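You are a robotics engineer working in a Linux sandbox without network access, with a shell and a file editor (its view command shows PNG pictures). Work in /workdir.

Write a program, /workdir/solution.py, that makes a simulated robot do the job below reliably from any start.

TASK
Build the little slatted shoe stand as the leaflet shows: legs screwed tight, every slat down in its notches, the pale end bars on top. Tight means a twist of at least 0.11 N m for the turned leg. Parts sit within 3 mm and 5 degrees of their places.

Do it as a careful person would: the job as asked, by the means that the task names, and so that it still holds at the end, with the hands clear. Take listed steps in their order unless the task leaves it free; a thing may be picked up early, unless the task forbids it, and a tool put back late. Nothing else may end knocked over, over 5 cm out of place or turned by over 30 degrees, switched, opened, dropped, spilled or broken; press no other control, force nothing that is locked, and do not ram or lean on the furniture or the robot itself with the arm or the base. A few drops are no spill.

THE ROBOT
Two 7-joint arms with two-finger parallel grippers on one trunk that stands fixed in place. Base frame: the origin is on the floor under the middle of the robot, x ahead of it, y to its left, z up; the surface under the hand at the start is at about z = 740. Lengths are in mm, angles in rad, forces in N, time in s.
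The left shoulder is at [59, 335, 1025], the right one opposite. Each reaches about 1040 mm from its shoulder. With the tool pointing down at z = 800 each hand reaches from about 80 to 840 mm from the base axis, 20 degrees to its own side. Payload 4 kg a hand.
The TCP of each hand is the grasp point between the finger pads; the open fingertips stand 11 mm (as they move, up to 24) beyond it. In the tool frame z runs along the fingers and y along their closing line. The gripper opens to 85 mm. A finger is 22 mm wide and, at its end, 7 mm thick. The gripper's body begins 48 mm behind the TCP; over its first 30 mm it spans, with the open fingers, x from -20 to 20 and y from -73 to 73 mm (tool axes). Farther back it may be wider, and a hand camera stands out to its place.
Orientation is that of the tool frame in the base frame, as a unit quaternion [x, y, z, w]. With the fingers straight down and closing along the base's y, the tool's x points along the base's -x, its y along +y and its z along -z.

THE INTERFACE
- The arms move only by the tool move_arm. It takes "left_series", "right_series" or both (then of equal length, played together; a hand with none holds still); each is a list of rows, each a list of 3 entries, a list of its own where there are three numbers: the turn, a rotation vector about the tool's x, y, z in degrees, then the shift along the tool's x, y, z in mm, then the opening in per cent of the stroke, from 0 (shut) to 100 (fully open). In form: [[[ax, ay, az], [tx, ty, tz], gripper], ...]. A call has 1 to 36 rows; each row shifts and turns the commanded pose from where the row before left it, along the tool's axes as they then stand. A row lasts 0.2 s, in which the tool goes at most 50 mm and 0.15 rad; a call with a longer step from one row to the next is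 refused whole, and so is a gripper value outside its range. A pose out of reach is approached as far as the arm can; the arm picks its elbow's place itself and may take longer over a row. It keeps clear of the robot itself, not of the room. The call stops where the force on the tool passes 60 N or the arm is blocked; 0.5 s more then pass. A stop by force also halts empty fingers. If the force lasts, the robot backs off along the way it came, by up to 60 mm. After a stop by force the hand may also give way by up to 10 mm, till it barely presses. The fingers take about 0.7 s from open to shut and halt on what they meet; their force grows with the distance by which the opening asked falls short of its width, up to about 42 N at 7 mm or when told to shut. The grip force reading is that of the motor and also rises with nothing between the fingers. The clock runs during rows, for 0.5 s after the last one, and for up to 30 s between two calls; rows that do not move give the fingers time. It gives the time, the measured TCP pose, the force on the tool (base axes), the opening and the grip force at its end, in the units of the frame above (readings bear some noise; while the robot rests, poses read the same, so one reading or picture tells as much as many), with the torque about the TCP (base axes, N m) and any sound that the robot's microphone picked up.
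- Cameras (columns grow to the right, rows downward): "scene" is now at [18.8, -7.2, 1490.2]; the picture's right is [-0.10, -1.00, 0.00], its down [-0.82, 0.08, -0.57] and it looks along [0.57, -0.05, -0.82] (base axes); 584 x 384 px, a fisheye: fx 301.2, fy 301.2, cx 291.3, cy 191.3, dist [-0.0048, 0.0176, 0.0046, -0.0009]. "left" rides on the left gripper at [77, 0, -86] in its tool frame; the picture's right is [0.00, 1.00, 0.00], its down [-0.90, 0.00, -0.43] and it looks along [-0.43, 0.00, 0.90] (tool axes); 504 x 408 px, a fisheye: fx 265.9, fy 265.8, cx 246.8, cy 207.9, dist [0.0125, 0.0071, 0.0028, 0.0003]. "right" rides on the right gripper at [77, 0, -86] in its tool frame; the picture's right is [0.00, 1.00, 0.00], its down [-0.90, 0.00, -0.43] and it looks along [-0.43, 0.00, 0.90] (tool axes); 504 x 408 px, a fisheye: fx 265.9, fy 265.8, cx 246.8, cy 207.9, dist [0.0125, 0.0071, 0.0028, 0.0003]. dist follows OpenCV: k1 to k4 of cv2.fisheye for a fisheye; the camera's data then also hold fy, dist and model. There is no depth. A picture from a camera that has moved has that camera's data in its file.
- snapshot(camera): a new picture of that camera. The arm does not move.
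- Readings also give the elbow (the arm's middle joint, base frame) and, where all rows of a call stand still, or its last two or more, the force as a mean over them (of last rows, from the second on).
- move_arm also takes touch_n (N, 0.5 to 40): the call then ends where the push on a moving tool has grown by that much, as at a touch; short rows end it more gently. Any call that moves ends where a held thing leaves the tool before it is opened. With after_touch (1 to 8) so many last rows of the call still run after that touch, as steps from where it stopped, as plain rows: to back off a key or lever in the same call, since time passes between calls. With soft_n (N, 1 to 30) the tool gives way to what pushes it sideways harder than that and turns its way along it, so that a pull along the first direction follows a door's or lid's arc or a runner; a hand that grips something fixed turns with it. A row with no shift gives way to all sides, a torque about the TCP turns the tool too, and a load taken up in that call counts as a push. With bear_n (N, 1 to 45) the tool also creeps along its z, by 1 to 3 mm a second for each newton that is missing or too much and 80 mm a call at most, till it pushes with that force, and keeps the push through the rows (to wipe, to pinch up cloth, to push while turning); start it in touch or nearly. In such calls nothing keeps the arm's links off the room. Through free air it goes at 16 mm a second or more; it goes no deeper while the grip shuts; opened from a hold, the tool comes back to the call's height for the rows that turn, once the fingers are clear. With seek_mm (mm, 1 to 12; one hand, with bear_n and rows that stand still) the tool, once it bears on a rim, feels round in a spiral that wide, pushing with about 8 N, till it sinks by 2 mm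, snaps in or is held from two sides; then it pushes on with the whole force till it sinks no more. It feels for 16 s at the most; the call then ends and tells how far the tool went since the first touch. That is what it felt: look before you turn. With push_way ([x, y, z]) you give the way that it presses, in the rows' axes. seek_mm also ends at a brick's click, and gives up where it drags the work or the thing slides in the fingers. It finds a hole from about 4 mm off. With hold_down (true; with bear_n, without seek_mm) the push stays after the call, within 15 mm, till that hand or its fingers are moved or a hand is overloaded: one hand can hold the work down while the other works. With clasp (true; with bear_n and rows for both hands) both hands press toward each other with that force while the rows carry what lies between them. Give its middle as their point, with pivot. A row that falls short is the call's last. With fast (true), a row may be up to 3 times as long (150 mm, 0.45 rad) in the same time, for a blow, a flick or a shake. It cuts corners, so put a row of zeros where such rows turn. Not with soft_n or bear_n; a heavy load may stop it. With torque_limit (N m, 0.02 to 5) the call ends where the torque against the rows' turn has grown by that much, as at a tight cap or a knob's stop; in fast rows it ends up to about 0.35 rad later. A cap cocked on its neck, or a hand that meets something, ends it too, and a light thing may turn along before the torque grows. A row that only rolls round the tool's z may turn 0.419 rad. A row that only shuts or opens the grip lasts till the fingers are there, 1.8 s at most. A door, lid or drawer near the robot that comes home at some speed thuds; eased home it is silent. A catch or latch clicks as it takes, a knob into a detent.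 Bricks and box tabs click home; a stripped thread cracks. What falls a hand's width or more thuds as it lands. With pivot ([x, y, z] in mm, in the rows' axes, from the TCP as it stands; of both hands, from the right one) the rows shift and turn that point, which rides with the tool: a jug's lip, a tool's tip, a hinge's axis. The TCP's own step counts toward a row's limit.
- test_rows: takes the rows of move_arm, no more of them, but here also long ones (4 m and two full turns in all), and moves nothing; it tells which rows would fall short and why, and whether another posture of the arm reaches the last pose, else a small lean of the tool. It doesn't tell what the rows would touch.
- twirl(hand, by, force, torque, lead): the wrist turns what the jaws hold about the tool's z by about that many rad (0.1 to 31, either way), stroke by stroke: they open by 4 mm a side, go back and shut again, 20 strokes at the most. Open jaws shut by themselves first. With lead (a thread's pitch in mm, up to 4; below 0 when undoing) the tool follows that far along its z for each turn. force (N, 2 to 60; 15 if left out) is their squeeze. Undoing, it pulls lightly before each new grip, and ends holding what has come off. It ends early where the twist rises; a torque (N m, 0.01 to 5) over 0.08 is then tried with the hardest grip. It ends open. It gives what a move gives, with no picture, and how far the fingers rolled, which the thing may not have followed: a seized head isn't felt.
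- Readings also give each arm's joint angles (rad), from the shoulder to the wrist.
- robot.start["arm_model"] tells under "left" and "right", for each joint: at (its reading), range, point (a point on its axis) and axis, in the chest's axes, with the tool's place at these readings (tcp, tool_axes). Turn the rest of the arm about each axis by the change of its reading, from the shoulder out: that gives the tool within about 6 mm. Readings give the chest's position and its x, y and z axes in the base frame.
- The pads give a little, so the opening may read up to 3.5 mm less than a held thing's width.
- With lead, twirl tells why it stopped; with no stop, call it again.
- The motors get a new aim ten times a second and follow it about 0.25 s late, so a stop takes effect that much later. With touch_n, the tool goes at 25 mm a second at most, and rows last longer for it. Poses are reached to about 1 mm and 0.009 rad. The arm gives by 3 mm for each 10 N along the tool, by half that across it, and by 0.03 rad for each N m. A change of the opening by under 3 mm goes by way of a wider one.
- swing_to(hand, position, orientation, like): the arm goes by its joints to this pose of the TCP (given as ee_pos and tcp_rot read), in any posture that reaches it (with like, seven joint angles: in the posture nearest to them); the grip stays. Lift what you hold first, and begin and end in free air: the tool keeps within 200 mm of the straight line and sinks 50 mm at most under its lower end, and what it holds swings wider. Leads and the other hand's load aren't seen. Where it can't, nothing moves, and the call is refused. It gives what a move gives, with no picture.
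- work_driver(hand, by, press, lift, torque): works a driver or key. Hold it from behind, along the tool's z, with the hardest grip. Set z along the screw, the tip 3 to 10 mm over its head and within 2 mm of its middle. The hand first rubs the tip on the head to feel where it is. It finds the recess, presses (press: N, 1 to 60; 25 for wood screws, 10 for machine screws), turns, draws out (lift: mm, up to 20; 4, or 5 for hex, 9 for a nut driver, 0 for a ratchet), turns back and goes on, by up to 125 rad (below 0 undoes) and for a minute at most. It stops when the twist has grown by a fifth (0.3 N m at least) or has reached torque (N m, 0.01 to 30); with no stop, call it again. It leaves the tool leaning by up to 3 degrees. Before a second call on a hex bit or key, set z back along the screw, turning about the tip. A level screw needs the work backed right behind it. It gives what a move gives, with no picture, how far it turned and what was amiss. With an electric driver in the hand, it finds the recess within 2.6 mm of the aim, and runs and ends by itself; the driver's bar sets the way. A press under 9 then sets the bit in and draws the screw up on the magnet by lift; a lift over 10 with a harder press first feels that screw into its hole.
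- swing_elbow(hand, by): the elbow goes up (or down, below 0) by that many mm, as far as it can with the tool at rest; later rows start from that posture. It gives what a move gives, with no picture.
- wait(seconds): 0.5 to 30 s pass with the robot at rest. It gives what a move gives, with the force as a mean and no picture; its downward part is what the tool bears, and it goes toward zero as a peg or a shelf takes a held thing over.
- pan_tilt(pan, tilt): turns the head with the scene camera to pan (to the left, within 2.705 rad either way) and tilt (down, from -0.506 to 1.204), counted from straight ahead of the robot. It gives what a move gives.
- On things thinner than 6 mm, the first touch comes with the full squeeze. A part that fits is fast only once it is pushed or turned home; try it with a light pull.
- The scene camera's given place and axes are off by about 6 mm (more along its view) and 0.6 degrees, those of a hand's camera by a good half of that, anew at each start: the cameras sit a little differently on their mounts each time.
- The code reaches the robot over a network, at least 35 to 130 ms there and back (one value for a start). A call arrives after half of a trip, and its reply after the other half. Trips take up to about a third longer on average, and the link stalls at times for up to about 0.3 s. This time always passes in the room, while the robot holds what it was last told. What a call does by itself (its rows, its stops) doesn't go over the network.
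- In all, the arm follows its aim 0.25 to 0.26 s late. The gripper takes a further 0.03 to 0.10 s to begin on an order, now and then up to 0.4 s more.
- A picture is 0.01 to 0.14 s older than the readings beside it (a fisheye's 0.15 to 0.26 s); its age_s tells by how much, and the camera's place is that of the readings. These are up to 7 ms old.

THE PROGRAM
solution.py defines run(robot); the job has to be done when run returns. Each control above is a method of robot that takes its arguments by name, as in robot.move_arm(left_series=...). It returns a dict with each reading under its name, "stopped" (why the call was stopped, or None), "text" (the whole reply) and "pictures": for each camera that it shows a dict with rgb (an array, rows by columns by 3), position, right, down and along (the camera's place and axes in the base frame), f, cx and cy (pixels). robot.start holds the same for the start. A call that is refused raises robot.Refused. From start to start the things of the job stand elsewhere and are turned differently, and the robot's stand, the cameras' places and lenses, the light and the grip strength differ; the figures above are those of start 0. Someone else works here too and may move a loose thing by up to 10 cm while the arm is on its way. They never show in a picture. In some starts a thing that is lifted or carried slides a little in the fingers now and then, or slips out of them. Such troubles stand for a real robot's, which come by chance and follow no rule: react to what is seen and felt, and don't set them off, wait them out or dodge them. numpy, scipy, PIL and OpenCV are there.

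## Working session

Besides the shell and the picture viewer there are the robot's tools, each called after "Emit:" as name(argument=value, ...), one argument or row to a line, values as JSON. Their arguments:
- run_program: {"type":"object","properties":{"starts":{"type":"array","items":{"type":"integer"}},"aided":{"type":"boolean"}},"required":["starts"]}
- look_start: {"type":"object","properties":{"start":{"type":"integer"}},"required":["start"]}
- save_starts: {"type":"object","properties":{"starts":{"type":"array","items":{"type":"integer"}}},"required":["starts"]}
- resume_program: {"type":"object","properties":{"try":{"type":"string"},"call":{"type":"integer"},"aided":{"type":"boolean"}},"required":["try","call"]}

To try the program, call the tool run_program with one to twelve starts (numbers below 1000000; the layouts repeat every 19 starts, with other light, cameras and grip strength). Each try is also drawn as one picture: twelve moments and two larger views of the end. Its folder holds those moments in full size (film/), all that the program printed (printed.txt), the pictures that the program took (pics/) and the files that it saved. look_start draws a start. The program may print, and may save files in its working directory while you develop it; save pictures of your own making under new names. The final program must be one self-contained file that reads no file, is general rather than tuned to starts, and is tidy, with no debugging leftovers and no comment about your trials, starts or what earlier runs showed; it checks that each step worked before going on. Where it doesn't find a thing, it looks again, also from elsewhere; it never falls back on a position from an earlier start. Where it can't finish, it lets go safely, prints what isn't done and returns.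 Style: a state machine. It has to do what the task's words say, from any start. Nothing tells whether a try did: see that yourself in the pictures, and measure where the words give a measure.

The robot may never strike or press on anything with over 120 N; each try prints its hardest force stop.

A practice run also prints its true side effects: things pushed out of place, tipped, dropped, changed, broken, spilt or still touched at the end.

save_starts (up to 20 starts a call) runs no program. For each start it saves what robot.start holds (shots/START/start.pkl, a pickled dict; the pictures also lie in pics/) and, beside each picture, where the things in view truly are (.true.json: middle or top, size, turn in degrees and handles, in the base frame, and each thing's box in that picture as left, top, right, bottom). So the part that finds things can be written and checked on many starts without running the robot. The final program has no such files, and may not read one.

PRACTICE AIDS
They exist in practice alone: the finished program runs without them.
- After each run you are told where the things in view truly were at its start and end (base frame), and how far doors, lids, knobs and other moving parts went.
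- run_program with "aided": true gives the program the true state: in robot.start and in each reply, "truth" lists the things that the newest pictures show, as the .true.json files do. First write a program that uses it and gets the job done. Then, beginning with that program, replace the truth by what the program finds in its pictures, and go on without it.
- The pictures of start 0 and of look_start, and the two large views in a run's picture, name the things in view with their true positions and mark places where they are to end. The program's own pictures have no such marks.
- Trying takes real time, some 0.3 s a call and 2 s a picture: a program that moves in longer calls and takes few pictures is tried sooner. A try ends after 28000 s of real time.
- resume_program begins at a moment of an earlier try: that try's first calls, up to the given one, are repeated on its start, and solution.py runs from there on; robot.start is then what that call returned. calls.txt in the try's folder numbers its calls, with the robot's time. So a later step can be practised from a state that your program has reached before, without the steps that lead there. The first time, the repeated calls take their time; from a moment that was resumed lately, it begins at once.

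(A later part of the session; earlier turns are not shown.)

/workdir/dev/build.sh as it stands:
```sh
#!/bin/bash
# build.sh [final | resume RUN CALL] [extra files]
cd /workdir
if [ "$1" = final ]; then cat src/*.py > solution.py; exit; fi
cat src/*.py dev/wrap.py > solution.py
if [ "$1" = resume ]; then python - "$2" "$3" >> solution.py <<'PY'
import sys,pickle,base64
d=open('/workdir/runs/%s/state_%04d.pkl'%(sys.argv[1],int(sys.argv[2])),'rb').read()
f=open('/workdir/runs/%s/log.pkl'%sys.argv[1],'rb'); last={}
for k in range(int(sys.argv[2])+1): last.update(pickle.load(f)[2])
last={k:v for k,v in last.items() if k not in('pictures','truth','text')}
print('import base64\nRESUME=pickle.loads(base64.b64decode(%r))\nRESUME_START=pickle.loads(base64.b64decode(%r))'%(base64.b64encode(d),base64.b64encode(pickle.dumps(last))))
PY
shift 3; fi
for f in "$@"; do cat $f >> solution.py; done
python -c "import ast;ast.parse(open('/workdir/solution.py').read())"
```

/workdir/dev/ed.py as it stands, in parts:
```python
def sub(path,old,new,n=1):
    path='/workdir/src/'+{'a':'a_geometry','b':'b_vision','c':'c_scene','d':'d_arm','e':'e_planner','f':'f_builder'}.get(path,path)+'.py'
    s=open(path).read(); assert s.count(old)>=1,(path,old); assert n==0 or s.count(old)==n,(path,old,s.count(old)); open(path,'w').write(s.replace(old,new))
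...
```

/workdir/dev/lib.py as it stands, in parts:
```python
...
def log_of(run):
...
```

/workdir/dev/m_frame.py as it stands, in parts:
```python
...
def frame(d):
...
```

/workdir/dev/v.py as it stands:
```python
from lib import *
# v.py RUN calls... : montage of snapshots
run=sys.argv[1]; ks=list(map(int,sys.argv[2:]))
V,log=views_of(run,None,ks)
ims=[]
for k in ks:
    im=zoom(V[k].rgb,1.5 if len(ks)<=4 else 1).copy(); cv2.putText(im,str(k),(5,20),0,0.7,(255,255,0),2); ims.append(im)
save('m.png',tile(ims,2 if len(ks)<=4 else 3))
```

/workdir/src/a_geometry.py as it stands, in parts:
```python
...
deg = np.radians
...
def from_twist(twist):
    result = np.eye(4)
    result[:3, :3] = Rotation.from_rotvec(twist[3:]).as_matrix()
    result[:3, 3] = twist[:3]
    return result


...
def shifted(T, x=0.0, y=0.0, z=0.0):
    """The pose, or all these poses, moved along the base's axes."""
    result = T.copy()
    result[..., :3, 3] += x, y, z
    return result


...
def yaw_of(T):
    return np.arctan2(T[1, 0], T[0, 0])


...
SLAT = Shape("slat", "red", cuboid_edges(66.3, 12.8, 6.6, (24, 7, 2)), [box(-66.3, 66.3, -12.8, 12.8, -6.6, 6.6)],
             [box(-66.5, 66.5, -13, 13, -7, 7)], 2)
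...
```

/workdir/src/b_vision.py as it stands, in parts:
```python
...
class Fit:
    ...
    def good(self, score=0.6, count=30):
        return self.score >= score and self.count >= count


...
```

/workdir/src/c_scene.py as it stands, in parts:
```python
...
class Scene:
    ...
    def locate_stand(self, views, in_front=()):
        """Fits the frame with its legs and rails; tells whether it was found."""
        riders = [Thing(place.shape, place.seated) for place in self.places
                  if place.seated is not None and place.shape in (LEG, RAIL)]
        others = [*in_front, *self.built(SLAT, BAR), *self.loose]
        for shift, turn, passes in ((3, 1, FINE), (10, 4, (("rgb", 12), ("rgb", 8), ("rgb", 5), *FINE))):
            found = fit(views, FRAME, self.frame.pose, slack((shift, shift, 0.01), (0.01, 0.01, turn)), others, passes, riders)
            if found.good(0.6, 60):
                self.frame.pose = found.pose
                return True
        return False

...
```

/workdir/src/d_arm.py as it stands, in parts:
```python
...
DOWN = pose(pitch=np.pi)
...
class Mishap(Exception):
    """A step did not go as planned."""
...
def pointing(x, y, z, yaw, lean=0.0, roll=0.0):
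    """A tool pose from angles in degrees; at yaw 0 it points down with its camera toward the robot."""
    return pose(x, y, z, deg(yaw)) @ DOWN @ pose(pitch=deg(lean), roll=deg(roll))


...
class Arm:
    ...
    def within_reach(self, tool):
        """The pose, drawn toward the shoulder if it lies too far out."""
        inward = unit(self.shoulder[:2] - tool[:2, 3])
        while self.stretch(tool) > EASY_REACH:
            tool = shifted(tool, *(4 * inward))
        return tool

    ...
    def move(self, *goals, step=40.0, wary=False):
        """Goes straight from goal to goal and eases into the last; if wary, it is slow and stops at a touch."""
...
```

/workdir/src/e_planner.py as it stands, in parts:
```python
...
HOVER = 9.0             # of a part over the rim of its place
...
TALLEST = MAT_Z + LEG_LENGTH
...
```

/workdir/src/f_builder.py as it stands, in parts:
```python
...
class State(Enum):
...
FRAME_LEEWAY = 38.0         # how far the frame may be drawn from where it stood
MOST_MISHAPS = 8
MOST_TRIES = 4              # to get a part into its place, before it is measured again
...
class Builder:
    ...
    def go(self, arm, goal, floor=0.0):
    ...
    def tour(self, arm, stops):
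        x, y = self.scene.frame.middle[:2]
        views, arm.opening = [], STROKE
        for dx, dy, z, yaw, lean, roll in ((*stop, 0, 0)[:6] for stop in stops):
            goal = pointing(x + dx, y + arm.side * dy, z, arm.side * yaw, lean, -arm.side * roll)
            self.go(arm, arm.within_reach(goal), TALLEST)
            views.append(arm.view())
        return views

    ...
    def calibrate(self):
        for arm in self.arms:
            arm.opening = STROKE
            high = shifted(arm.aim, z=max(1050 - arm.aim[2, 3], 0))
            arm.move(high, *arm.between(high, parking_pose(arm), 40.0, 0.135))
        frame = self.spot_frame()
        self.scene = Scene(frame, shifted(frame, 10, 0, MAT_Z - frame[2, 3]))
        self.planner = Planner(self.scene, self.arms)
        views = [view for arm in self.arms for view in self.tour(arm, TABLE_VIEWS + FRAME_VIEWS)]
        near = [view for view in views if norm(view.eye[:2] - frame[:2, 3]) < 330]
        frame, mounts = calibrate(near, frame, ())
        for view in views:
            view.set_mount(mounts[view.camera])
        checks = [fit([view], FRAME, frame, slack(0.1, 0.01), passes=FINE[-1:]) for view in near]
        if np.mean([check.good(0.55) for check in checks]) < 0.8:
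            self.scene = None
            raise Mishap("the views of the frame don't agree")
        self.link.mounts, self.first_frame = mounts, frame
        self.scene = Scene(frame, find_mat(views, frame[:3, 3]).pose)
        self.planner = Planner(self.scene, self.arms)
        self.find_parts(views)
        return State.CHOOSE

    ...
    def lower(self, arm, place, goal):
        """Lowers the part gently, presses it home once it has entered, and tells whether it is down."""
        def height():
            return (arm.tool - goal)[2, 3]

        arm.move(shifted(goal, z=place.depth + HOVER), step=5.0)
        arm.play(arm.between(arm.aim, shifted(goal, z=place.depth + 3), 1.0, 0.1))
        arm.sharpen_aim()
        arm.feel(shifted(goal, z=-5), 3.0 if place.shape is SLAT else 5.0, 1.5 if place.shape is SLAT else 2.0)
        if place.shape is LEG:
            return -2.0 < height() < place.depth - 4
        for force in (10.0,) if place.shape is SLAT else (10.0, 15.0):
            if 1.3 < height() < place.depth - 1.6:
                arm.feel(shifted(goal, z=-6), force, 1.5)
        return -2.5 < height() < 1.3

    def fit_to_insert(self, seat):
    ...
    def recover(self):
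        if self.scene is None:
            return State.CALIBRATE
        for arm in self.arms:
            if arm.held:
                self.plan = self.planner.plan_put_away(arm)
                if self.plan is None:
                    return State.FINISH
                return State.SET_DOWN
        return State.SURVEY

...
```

```bash
cd /workdir/dev && cat > t21.py <<'E'
from lib import *
run,a,b=sys.argv[1],int(sys.argv[2]),int(sys.argv[3]); arm=sys.argv[4]
log=log_of(run); last={}; aim=None
for k,(n,kw,r) in enumerate(log[:b]):
    last.update(r)
    if k<a: continue
    T=np.eye(4); T[:3,:3]=Rotation.from_quat(last[arm+'_tcp_rot']).as_matrix(); T[:3,3]=last[arm+'_ee_pos']
    if aim is None: aim=T
    if n=='move_arm':
        for row in kw.get(arm+'_series',[]): aim=aim@from_twist(np.r_[row[1],deg(np.array(row[0]))])
        if r['stopped']: aim=shifted(aim,z=T[2,3]-aim[2,3])
        print(k,len(kw.get(arm+'_series',[])),kw.get('touch_n',''),T[:3,3],'%.2f'%np.degrees(yaw_of(T@DOWN)),'err',(T-aim)[:3,3],np.array(last[arm+'_ft_force']),(r['stopped'] or '')[-60:])
E
OMP_NUM_THREADS=1 python t21.py 012_start15 343 398 left
```

```text
344 21  [527.1 103.7 965.4] -1.95 err [-2.01 -0.7   1.23] [ 0.1  0.5 -0.2] 
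346 4  [527.2 104.5 965.5] -1.83 err [-1.53 -0.08  1.33] [ 0.3 -0.6 -0.2] 
347 6  [526.8 104.8 959.3] -1.83 err [-1.9   0.21  1.13] [-0.5 -0.2 -0.1] 
348 9 3.0 [527.1 104.1 953.6] -1.83 err [-1.46 -0.45  0.  ] [ 0.4 -1.   0.5] ose now lies on the row's line, as far along as the tool got
349 6 10.0 [527.1 104.1 953.2] -1.83 err [-1.38 -0.43  0.  ] [-0.6 -0.4  0. ] ose now lies on the row's line, as far along as the tool got
350 6  [526.6 104.5 965.6] -1.83 err [-1.92  0.01  0.14] [-0.9  0.  -0.8] 
352 21  [500.8 523.2 805. ] 89.59 err [-0.65  0.37 -0.96] [-0.6 -0.1 -0.3] 
354 21  [525.5 104.5 965.2] -2.18 err [-2.17  0.02 -0.5 ] [ 0.3 -0.1 -1.2] 
356 4  [525.7 104.5 965.5] -2.06 err [-1.63  0.12 -0.2 ] [-0.3  0.7 -1.1] 
357 6  [525.9 104.1 959.7] -2.06 err [-1.41 -0.29  0.  ] [ 0.1  0.1 -0.2] 
358 9 3.0 [526.1 104.  953.3] -2.06 err [-1.01 -0.48  0.  ] [-0.5 -0.5  0. ] ose now lies on the row's line, as far along as the tool got
359 6 10.0 [526.1 104.  953.2] -2.06 err [-0.91 -0.53  0.  ] [ 0.3 -0.3  0.6] ose now lies on the row's line, as far along as the tool got
360 6  [525.5 104.3 965. ] -2.06 err [-1.56 -0.21 -0.69] [ 0.5 -0.1 -0.2] 
362 4  [525.5 105.3 965.7] -2.06 err [-1.26  0.47  0.01] [-0.6  0.4 -0.5] 
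363 6  [525.8 104.8 959.5] -2.06 err [-0.93 -0.05 -0.19] [ 0.1  0.7 -0.6] 
364 9 3.0 [526.  104.3 956.2] -1.95 err [-0.51 -0.54  0.  ] [ 0.3 -0.2 -0.7] ose now lies on the row's line, as far along as the tool got
365 5  [526.  104.9 965.8] -2.06 err [-0.55  0.07  0.11] [-0.1  0.2  0.5] 
367 4  [525.1 104.6 965.7] -2.06 err [-1.1  -0.19  0.01] [ 0.4 -0.5 -0.4] 
368 6  [525.3 104.5 959.6] -2.06 err [-0.87 -0.3  -0.09] [-0.1 -0.6 -0.7] 
369 9 3.0 [526.  104.6 956.7] -2.06 err [-0.01 -0.25  0.  ] [ 0.  -1.   1.3] ose now lies on the row's line, as far along as the tool got
370 5  [525.3 105.  966. ] -2.06 err [-0.75  0.16  0.31] [-0.4  0.5 -0.3] 
372 4  [525.3 105.  965.8] -2.06 err [-0.16  0.51  0.11] [-0.9 -0.4 -0.5] 
373 6  [524.8 104.7 959. ] -2.06 err [-0.63  0.2  -0.69] [-0.9 -0.4 -0.6] 
374 9 3.0 [525.4 104.6 957.1] -2.06 err [0.14 0.18 0.  ] [ 1.2 -1.2  0.7] ose now lies on the row's line, as far along as the tool got
375 5  [524.5 104.5 965.6] -2.06 err [-0.8   0.08 -0.09] [ 0.4 -0.4  0.2] 
376 21  [500.6 523.  805.5] 89.91 err [0.12 0.36 0.24] [ 0.9  0.2 -0.9] 
378 21  [525.8 104.9 966.3] -2.18 err [-0.26  0.55  0.39] [ 0.2  0.6 -0.1] 
380 4  [524.6 104.7 966.1] -2.18 err [-0.62  0.03  0.18] [ 0.6 -0.2 -0.7] 
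381 6  [524.9 104.7 960.2] -2.18 err [-0.29  0.02  0.28] [-0.2 -0.6  0.9] 
382 9 3.0 [525.6 104.6 957.1] -2.06 err [ 0.59 -0.06  0.  ] [ 0.5 -1.  -0.3] ose now lies on the row's line, as far along as the tool got
383 5  [524.5 104.6 965.5] -2.18 err [-0.55 -0.06 -0.41] [-1.1  0.6 -0.4] 
385 4  [524.5 104.6 965.4] -2.18 err [-0.61  0.25 -0.52] [0.9 0.3 0.8] 
386 6  [524.7 104.4 959.8] -2.18 err [-0.38  0.04 -0.12] [-0.3  0.  -0.4] 
387 9 3.0 [525.5 104.3 956.9] -2.06 err [ 0.53 -0.04  0.  ] [ 0.9  0.1 -0.2] ose now lies on the row's line, as far along as the tool got
388 5  [524.8 104.4 966.8] -2.18 err [-0.21  0.06  0.88] [ 0.  -0.2 -0.5] 
390 4  [524.8 104.4 966.6] -2.18 err [-0.12  0.11  0.67] [-0.6  0.8 -0.9] 
391 6  [523.9 105.4 959.9] -2.18 err [-0.99  1.11 -0.03] [-0.7 -0.5  0.9] 
392 9 3.0 [524.  105.1 957.8] -2.06 err [-0.93  1.04  0.  ] [0.3 0.3 0.3] ose now lies on the row's line, as far along as the tool got
393 5  [524.2 105.  966.4] -2.18 err [-0.77  0.94  0.48] [-0.4  0.1  0.4] 
395 4  [524.2 103.7 966.1] -2.18 err [-0.85  0.3   0.18] [-0.4  0.1 -0.5] 
396 7  [524.6 104.  959.3] -2.18 err [-0.43  0.6  -0.62] [ 0.2 -0.5  0. ] 
397 9 3.0 [525.5 103.8 956.5] -2.06 err [0.57 0.45 0.  ] [ 1.9  0.1 -0.2] ose now lies on the row's line, as far along as the tool got
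```

```bash
cd /workdir/dev && OMP_NUM_THREADS=1 python v.py 012_start15 345 366 402 437
```

```text
(no output)
```

View /workdir/view/m.png

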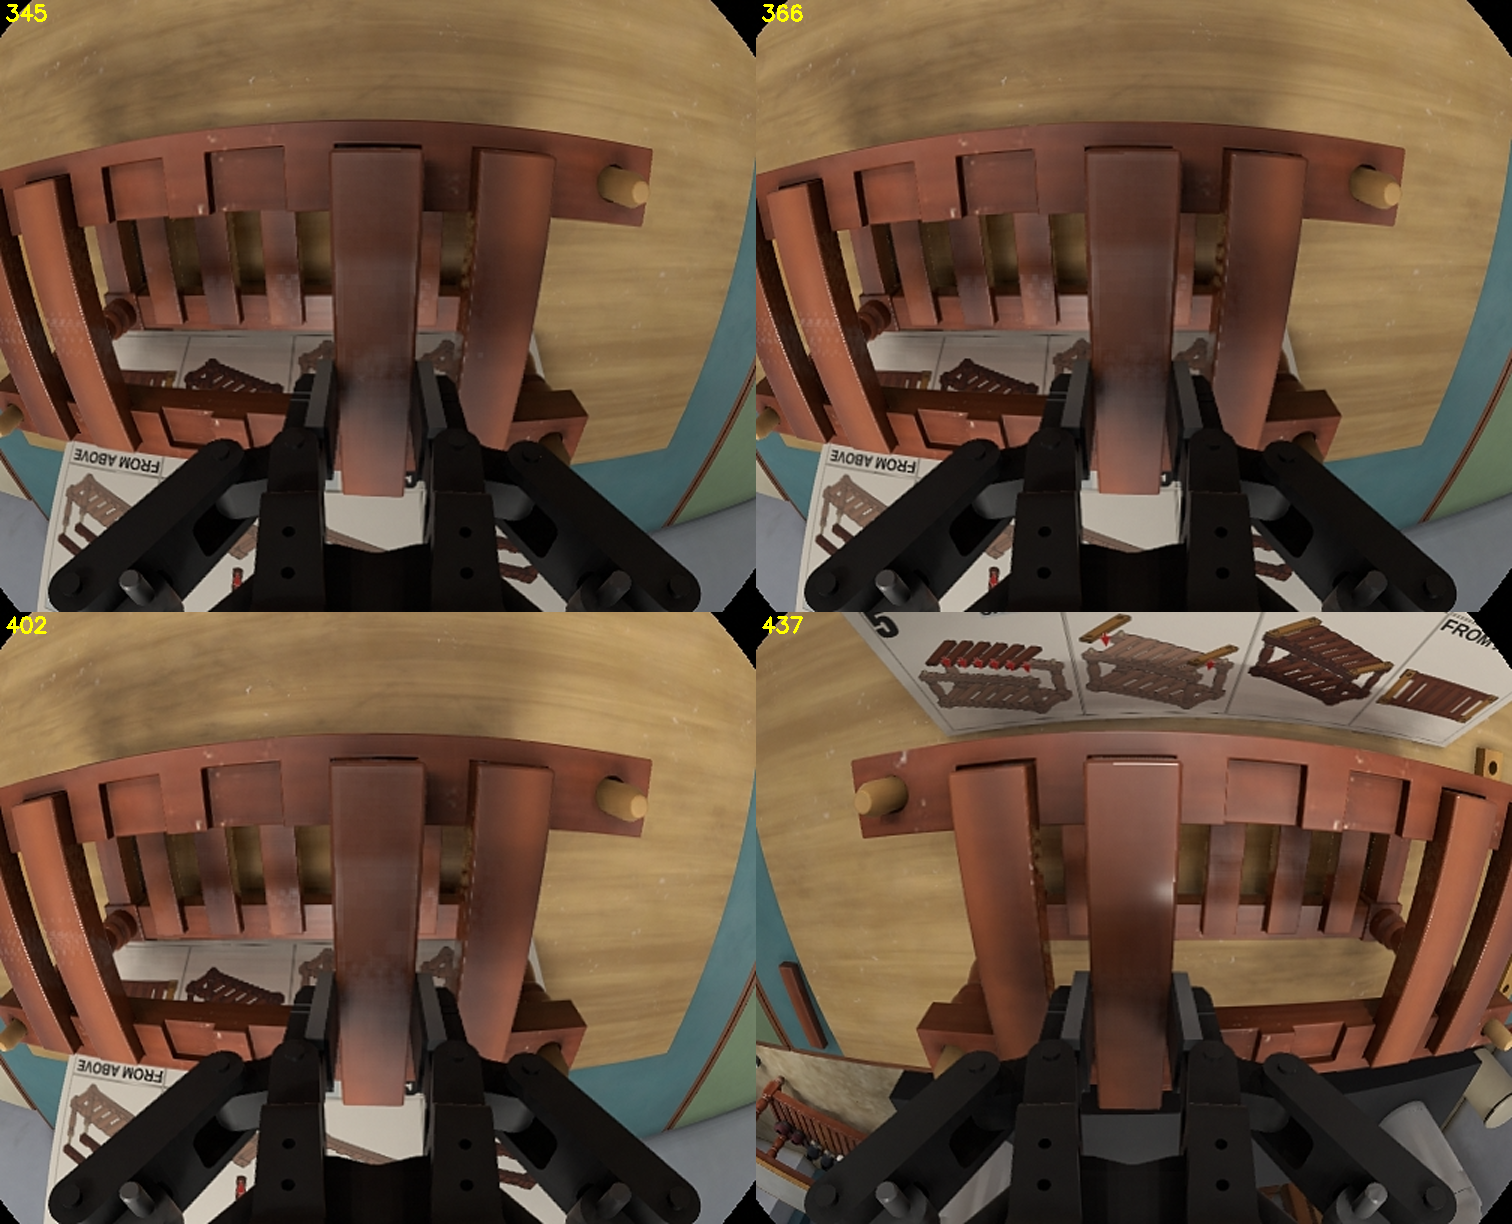

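```bash
cd /workdir/dev && OMP_NUM_THREADS=1 python t21.py 012_start0 55 60 left | cut -c1-150; OMP_NUM_THREADS=1 python t21.py 012_start0 336 341 right| cut -c1-150; OMP_NUM_THREADS=1 python t21.py 012_start1 378 383 left| cut -c1-150;  OMP_NUM_THREADS=1 python t21.py 012_start8 38 45 left| cut -c1-150; grep -n "^ *5[678]\b\|^ *33[789]\b" ../runs/012_start0/calls.txt | cut -c1-200
```

```text
55 1  [451.6 104.3 776.2] 0.23 err [0. 0. 0.] [ 0.7  0.3 -0.1] 
56 7  [451.7 103.9 806. ] 0.23 err [ 0.15 -0.4  -0.2 ] [-0.1 -0.3 -0.8] 
58 14  [586.1  86.7 893.6] 0.23 err [-43.78   3.5    0.  ] [ 0.3 -0.2 -0.7] ng left the tool; the commanded pose is now the measured one
59 31  [447.6 383.7 999.9] -160.30 err [-43.2    3.94   1.06] [-0.6  0.   0.5] 
336 1  [ 525.6 -532.4  778.8] 30.36 err [0. 0. 0.] [ 0.1 -0.5 -0.3] 
337 7  [ 525.3 -532.6  808.7] 30.37 err [-0.18 -0.18 -0.1 ] [-0.3  0.1 -1.9] 
339 24  [ 565.8 -401.1  890.9] 44.76 err [ -99.61 -356.77    0.  ] [-1.1  0.8  4.3] ng left the tool; the commanded pose is now the measured one
340 22  [ 438.  -413.6  997.9] 159.60 err [-134.01 -283.57   -1.83] [-0.2  0.6 -0.5] 
378 21  [525.8 104.9 966.3] -2.18 err [438.29  15.65 -95.36] [ 0.2  0.6 -0.1] 
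380 4  [524.6 104.7 966.1] -2.18 err [436.74  14.63 -95.67] [ 0.6 -0.2 -0.7] 
381 6  [524.9 104.7 960.2] -2.18 err [436.13  14.29 -95.64] [-0.2 -0.6  0.9] 
382 9 3.0 [525.6 104.6 957.1] -2.06 err [434.88  13.33   0.  ] [ 0.5 -1.  -0.3] ose now lies on the row's line, as far along as the tool got
38 8  [ 524.2   96.5 1000.1] 0.34 err [142.51   9.37  -0.04] [ 0.7 -0.6 -1. ] 
40 9  [604.7 -11.9 945.6] -0.16 err [142.35  10.7    0.02] [-0.3 -0.9  0.5] 
42 10  [589.6  69.2 965.2] -0.03 err [142.08   9.48  -0.05] [ 0.3  0.2 -0.1] 
44 34  [ 504.5  327.1 1000.4] -160.19 err [144.19  10.09   1.18] [ 0.3 -0.1  0.2] 
56:56 132.6 s move_arm
57:57 132.7 s snapshot
58:58 135.2 s move_arm
337:337 973.1 s move_arm
338:338 973.3 s snapshot
339:339 975.4 s move_arm
```

```bash
cd /workdir && cat src/a_geometry.py
```

```text
"""Builds the little slatted shoe stand with two arms.

The hand cameras are calibrated on the base frame. Every part is found by its colour and measured
by fitting its edges to the pictures: on the table, in the hand and on the stand. A state machine
then works through the leaflet: lower slats, legs, rails, upper slats, end bars.

Lengths are in mm and angles in rad. A pose is a 4 x 4 matrix. A part's x runs along it and its z
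points up; a leg's z is its axis. Poses of the stand's places are counted from the base frame, whose
origin is in its middle, level with the tops of its rails.
"""
import functools
import itertools
from dataclasses import dataclass
from enum import Enum, auto

import cv2
import numpy as np
from scipy.spatial.transform import Rotation

deg = np.radians
norm = np.linalg.norm

TABLE_Z, MAT_Z = 740.0, 749.0
STUD_X, STUD_Y = 150.0, 60.0        # places of the studs, and so of the legs
BLOCK_TOP, STUD_TOP = 2.0, 14.0     # heights over the frame's origin
FRAME_HEIGHT = 38.0                 # of that origin over the mat
LEG_SHOULDER, LEG_LENGTH = 118.0, 159.0
NOTCH_DEPTH = 5.0


# ------------------------------------------------------------------------------------------ poses

def pose(x=0.0, y=0.0, z=0.0, yaw=0.0, pitch=0.0, roll=0.0):
    result = np.eye(4)
    result[:3, :3] = Rotation.from_euler("ZYX", [yaw, pitch, roll]).as_matrix()
    result[:3, 3] = x, y, z
    return result


def from_twist(twist):
    result = np.eye(4)
    result[:3, :3] = Rotation.from_rotvec(twist[3:]).as_matrix()
    result[:3, 3] = twist[:3]
    return result


def to_twist(T):
    return np.r_[T[:3, 3], Rotation.from_matrix(T[:3, :3]).as_rotvec()]


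def inverse(T):
    result = np.eye(4)
    result[:3, :3] = T[:3, :3].T
    result[:3, 3] = -T[:3, :3].T @ T[:3, 3]
    return result


def apply(T, points):
    return np.asarray(points, float) @ T[:3, :3].T + T[:3, 3]


def shifted(T, x=0.0, y=0.0, z=0.0):
    """The pose, or all these poses, moved along the base's axes."""
    result = T.copy()
    result[..., :3, 3] += x, y, z
    return result


def turned(T, yaw):
    """The pose turned about the vertical through its origin."""
    result = pose(yaw=yaw) @ T
    result[:3, 3] = T[:3, 3]
    return result


def yaw_of(T):
    return np.arctan2(T[1, 0], T[0, 0])


def tilt_of(T):
    return np.arccos(np.clip(T[2, 2], -1, 1))


def unit(vectors):
    return vectors / np.maximum(norm(vectors, axis=-1, keepdims=True), 1e-9)


def box(x0, x1, y0, y1, z0, z1):
    return np.sort(np.array([[x0, y0, z0], [x1, y1, z1]], float), axis=0)


def ray_hits(eye, points, boxes, limit=1.0, shrink=0.15):
    """Tells which rays from the eye meet a box before `limit` times the way to their point."""
    way = points - eye
    way = np.where(np.abs(way) < 1e-9, 1e-9, way)[:, None]
    low, high = (boxes[:, 0] + shrink - eye) / way, (boxes[:, 1] - shrink - eye) / way
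    enter, leave = np.minimum(low, high).max(-1), np.maximum(low, high).min(-1)
    return ((enter < leave) & (enter < limit) & (leave > 0)).any(1)


def box_distance(points, boxes):
    """Signed distance from each point to each box."""
    out = np.abs(points[:, None] - boxes.mean(1)) - (boxes[:, 1] - boxes[:, 0]) / 2
    return norm(np.maximum(out, 0), axis=-1) + np.minimum(out.max(-1), 0)


def box_skin(boxes, step):
    """Points on the faces of the boxes."""
    clouds = []
    for low, high in boxes:
        axes = [np.linspace(a, b, int(np.ceil((b - a) / step)) + 1) for a, b in zip(low, high)]
        grid = np.stack(np.meshgrid(*axes), -1).reshape(-1, 3)
        clouds.append(grid[((grid == low) | (grid == high)).any(1)])
    return np.vstack(clouds)


# ----------------------------------------------------------------------------------------- shapes

def line(start, end, count):
    """Edge samples, each a point and a direction, along a straight edge."""
    start, end = np.array(start, float), np.array(end, float)
    share = (np.arange(count)[:, None] + 1) / (count + 1)
    return np.hstack([start + share * (end - start), np.tile(unit(end - start), (count, 1))])


def polygon(corners, count):
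    return [line(corners[i], corners[i - 1], count) for i in range(len(corners))]


def ring(x, y, z, radius, count):
    angle = np.arange(count) * 2 * np.pi / count
    cos, sin = np.cos(angle), np.sin(angle)
    return np.c_[x + radius * cos, y + radius * sin, z + 0 * cos, -sin, cos, 0 * cos]


def cuboid_edges(a, b, c, counts):
    edges = []
    for s, t in itertools.product((-1, 1), repeat=2):
        edges += [line((-a, s * b, t * c), (a, s * b, t * c), counts[0]),
                  line((s * a, -b, t * c), (s * a, b, t * c), counts[1]),
                  line((s * a, t * b, -c), (s * a, t * b, c), counts[2])]
    return edges


def notched_beam(half_length, outer, inner, top, notches):
    """Edges and boxes of a beam whose notches open toward its side at y = inner."""
    back, floor, bottom = outer + 7.6 * np.sign(inner - outer), top - NOTCH_DEPTH, top - 21.8
    edges = [line((-half_length, y, z), (half_length, y, z), 40)
             for y, z in ((outer, top), (outer, bottom), (inner, bottom))]
    boxes = [box(-half_length, half_length, outer, inner, bottom, floor),
             box(-half_length, half_length, outer, back, bottom, top)]
    ends = np.r_[-half_length, np.c_[notches - 14, notches + 14].ravel(), half_length]
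    for x0, x1 in ends.reshape(-1, 2):
        edges.append(line((x0, inner, top), (x1, inner, top), int((x1 - x0) / 5)))
        boxes.append(box(x0, x1, outer, inner, bottom, top))
    for x0, x1 in ends[1:-1].reshape(-1, 2):
        edges.append(line((x0, inner, floor), (x1, inner, floor), 5))
        for z in (top, floor):
            edges += [line((x0, inner, z), (x0, back, z), 4), line((x1, inner, z), (x1, back, z), 4),
                      line((x0, back, z), (x1, back, z), 5)]
    return edges, boxes


class Shape:
    """A thing made of boxes: its edges for the cameras and its bulk for the clearances."""

    def __init__(self, name, colour, edges, boxes, bulk=None, symmetry=1):
        self.name, self.colour = name, colour
        self.edges, self.boxes = np.vstack(edges), np.array(boxes)
        self.bulk = self.boxes if bulk is None else np.array(bulk)
        low, high = self.bulk[:, 0].min(0), self.bulk[:, 1].max(0)
        self.centre, self.half = (low + high) / 2, (high - low) / 2
        self.skin = box_skin(self.bulk, 7.0)
        self.turns = np.arange(symmetry) * 2 * np.pi / symmetry     # about z, that leave it looking the same

    def outline(self, eye):
        """The edge samples that an eye at this place in the shape's frame sees."""
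        return self.edges[~ray_hits(eye, self.edges[:, :3], self.boxes)]

    def covers(self, eye, points):
        return ray_hits(eye, points, self.boxes, limit=np.inf, shrink=0.0)


class Turned(Shape):
    """A thing turned about its z, given by its radius at each height."""

    def __init__(self, name, colour, profile, rims, sides, bulk):
        self.heights, self.radii = np.array(profile, float).T
        self.sides = np.array(sides, float)
        rings = [ring(0, 0, z, self.radius(z), count) for z, count in rims]
        super().__init__(name, colour, rings, bulk, bulk, 12)
        self.skin = np.vstack([ring(0, 0, z, self.radius(z), 10)[:, :3]
                               for z in np.linspace(0, self.heights[-1], 20)])

    def radius(self, z):
        return np.interp(z, self.heights, self.radii, left=0.0, right=0.0)

    def pierced(self, eye, points, distances, depth):
        path = points[:, None] + unit(eye - points)[:, None] * distances[:, None]
        return (norm(path[..., :2], axis=-1) < self.radius(path[..., 2]) - depth).any(1)

    def outline(self, eye):
        z, radius = self.sides, self.radius(self.sides)
        slope = (self.radius(z + 1) - self.radius(z - 1)) / 2
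        cosine = (radius + slope * (eye[2] - z)) / max(norm(eye[:2]), 1e-6)
        samples = [self.edges]
        for side in (-1, 1):
            angle = np.arctan2(eye[1], eye[0]) + side * np.arccos(np.clip(cosine, -1, 1))
            points = np.c_[radius * np.cos(angle), radius * np.sin(angle), z]
            along = unit(np.cross(np.c_[np.cos(angle), np.sin(angle), -slope], eye - points))
            samples.append(np.hstack([points, along])[np.abs(cosine) < 1])
        samples = np.vstack(samples)
        return samples[~self.pierced(eye, samples[:, :3], np.arange(1.5, 160, 3.0), 0.2)]

    def covers(self, eye, points):
        return self.pierced(eye, points, np.arange(-160, 160, 3.0), 0.0)


def make_frame():
    edges, boxes, bulk = [], [], []
    for s in (-1, 1):
        beam = notched_beam(STUD_X - 17.3, s * (STUD_Y + 14.85), s * (STUD_Y - 14.85), 0.0, LOWER_NOTCHES)
        edges, boxes = edges + beam[0], boxes + beam[1]
        edges += [line((s * STUD_X + side, -42.7, z), (s * STUD_X + side, 42.7, z), 14)
                  for side in (-11.85, 11.85) for z in (0.0, -21.8)]
        boxes.append(box(s * STUD_X - 11.85, s * STUD_X + 11.85, -STUD_Y, STUD_Y, -21.8, 0))
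        bulk += [box(-STUD_X, STUD_X, s * (STUD_Y - 15), s * (STUD_Y + 15), -22, 0), boxes[-1]]
    for x, y in STUDS:
        corners = [(x + i * 17.3, y + j * 17.3, BLOCK_TOP) for i, j in ((1, 1), (1, -1), (-1, -1), (-1, 1))]
        edges += polygon(corners, 6) + [ring(x, y, STUD_TOP, 3.9, 8)]
        boxes.append(box(x - 17.3, x + 17.3, y - 17.3, y + 17.3, -24, BLOCK_TOP))
        bulk += [box(x - 17.5, x + 17.5, y - 17.5, y + 17.5, -FRAME_HEIGHT, BLOCK_TOP),
                 box(x - 4, x + 4, y - 4, y + 4, BLOCK_TOP, STUD_TOP)]
    return Shape("frame", "red", edges, boxes, bulk)


def make_rail():
    edges, boxes = notched_beam(166.9, -14.8, 14.8, 10.9, UPPER_NOTCHES)
    for s in (-1, 1):
        edges += [line((s * 166.9, -14.8, z), (s * 166.9, 14.8, z), 6) for z in (-10.9, 10.9)]
        edges.append(ring(s * STUD_X, 0, 10.9, 6.5, 14))
    return Shape("rail", "red", edges, boxes, [box(-167, 167, -15, 15, -11, 11)])


def make_leg():
    profile = [(0, 14.1), (11, 14.1), (13, 11.5), (17, 13.2), (22, 10.5), (30, 11.8), (40, 13.3), (50, 14.2),
               (60, 14.7), (70, 14.9), (80, 13.6), (90, 11.6), (95, 10.5), (99, 13.2), (104, 11.5), (105, 14.4),
               (LEG_SHOULDER, 14.5), (LEG_SHOULDER + 0.01, 5.8), (155, 5.8), (LEG_LENGTH, 3.5)]
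    rims = [(0, 28), (LEG_SHOULDER, 28), (LEG_LENGTH, 10)]
    sides = np.r_[3, 7, np.arange(32, 90, 4), 108, 111, 114, np.arange(122, 154, 4)]
    bulk = [box(-14, 14, -14, 14, 0, LEG_SHOULDER), box(-5.5, 5.5, -5.5, 5.5, LEG_SHOULDER, LEG_LENGTH)]
    return Turned("leg", "red", profile, rims, sides, bulk)


def make_leaflet():
    """The tent card as a staircase, counted from the mat on which it stands."""
    steps = [box(-213, 213, -76 - 0.57 * z, -380 + 0.57 * z, z, z + 15) for z in range(0, 270, 15)]
    card = Shape("leaflet", None, [np.zeros((0, 6))], steps)
    card.skin = np.array([(x, y, step[1, 2]) for step in steps for y in step[:, 1] for x in np.linspace(-213, 213, 43)])
    return card


LOWER_NOTCHES = 50.0 * (np.arange(5) - 2)
UPPER_NOTCHES = 44.0 * (np.arange(6) - 2.5)
STUDS = [(x, y) for y in (STUD_Y, -STUD_Y) for x in (-STUD_X, STUD_X)]

FRAME, RAIL, LEG, LEAFLET = make_frame(), make_rail(), make_leg(), make_leaflet()
SLAT = Shape("slat", "red", cuboid_edges(66.3, 12.8, 6.6, (24, 7, 2)), [box(-66.3, 66.3, -12.8, 12.8, -6.6, 6.6)],
             [box(-66.5, 66.5, -13, 13, -7, 7)], 2)
BAR = Shape("end bar", "pale",
            cuboid_edges(76.85, 13.8, 6.25, (26, 7, 2))
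            + [ring(x, 0, z, 6.45, 14) for x in (-STUD_Y, STUD_Y) for z in (-6.25, 6.25)],
            [box(-76.85, 76.85, -13.8, 13.8, -6.25, 6.25)], [box(-77, 77, -14, 14, -6.5, 6.5)], 2)
MAT = Shape("mat", "not table", polygon([(465, 281.5, 0), (465, -281.5, 0), (-465, -281.5, 0), (-465, 281.5, 0)], 30),
            [box(-465, 465, -281.5, 281.5, -9, 0)])
TABLE_TOP = box(-584, 584, -480, 291, -1e3, 1e3)    # inside its rim, counted from the mat
RIM = 12.0


@dataclass(eq=False)
class Thing:
    shape: Shape
    pose: np.ndarray
    failures: int = 0

    @property
    def middle(self):
        return apply(self.pose, self.shape.centre)


CAMERA = (77.0, 0.0, -86.0)     # in the tool frame


def fingertip(width):
    """How far the fingertips stand beyond the TCP at this opening."""
    return np.interp(width, [14, 26, 36, 45, 60, 85], [24.2, 23.9, 22.9, 21.8, 18.9, 10.8])


def finger_boxes(width):
    """Both fingers from their tips back to the gripper's body, in the tool frame."""
    tip, half = fingertip(width), width / 2
    links = [(11, half, half + 7.2, tip - 19, tip), (11, half, half + 14, tip - 38, tip - 19),
             (19, half, half + 30, tip - 60, tip - 36), (20, min(half, 22), 73, -80, tip - 58)]
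    return np.array([box(-x, x, s * y0, s * y1, z0, z1) for x, y0, y1, z0, z1 in links for s in (-1, 1)]
                    + [box(-38, 38, -45, 45, -150, -68)])


def hand_boxes(width):
    """Fingers, body, camera and wrist."""
    return np.vstack([finger_boxes(width), [box(-20, 20, -30, 30, -80, -48), box(-43, 43, -73, 73, -150, -78),
                                            box(20, 105, -25, 25, -115, -62), box(0, 90, -48, 48, -200, -135),
                                            box(-48, 48, -48, 48, -350, -150)]])


@functools.cache
def hand_skin(width):
    return box_skin(hand_boxes(width)[:-1], 14.0)
```

```bash
cd /workdir/dev && cat ed.py && cat > e1.py <<'E'
from ed import *
sub('f','''            goal = pointing(x + dx, y + arm.side * dy, z, arm.side * yaw, lean, -arm.side * roll)
            self.go(arm, arm.within_reach(goal), TALLEST)
''','''            above = pointing(x + dx, y + arm.side * dy, max(z, 965), arm.side * yaw, lean, -arm.side * roll)
            self.go(arm, shifted(arm.within_reach(above), z=z - above[2, 3]), TALLEST)
''')
sub('f','''            self.scene = None
            raise Mishap("the views''','''            raise Mishap("the views''')
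sub('f','''        if self.scene is None:
            return State.CALIBRATE''','''        if not self.link.mounts:
            return State.CALIBRATE''')
sub('f','''        return -2.5 < height() < 1.3
''','''        if place.shape is SLAT and 1.3 <= height() < place.depth - 2.2:
            arm.move(shifted(goal, z=place.depth + HOVER), step=5.0)
            raise Mishap(f"{place.name} stops short of the notches' floor")
        return -2.5 < height() < (1.3 if place.shape is SLAT else 2.5)
''')
sub('c','''            if found.good(0.6, 60):
                self.frame.pose = found.pose''','''            if found.good(0.6, 25):
                self.frame.pose = found.pose''')
sub('f','MOST_MISHAPS = 8','MOST_MISHAPS = 12')
E
python e1.py && ./build.sh
```

```text
def sub(path,old,new,n=1):
    path='/workdir/src/'+{'a':'a_geometry','b':'b_vision','c':'c_scene','d':'d_arm','e':'e_planner','f':'f_builder'}.get(path,path)+'.py'
    s=open(path).read(); assert s.count(old)>=1,(path,old); assert n==0 or s.count(old)==n,(path,old,s.count(old)); open(path,'w').write(s.replace(old,new))
def between(path,start,end,new):
    path='/workdir/src/'+{'a':'a_geometry','b':'b_vision','c':'c_scene','d':'d_arm','e':'e_planner','f':'f_builder'}.get(path,path)+'.py'
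    s=open(path).read(); a=s.index(start); b=s.index(end,a+1) if end else len(s); open(path,'w').write(s[:a]+new+s[b:])
```

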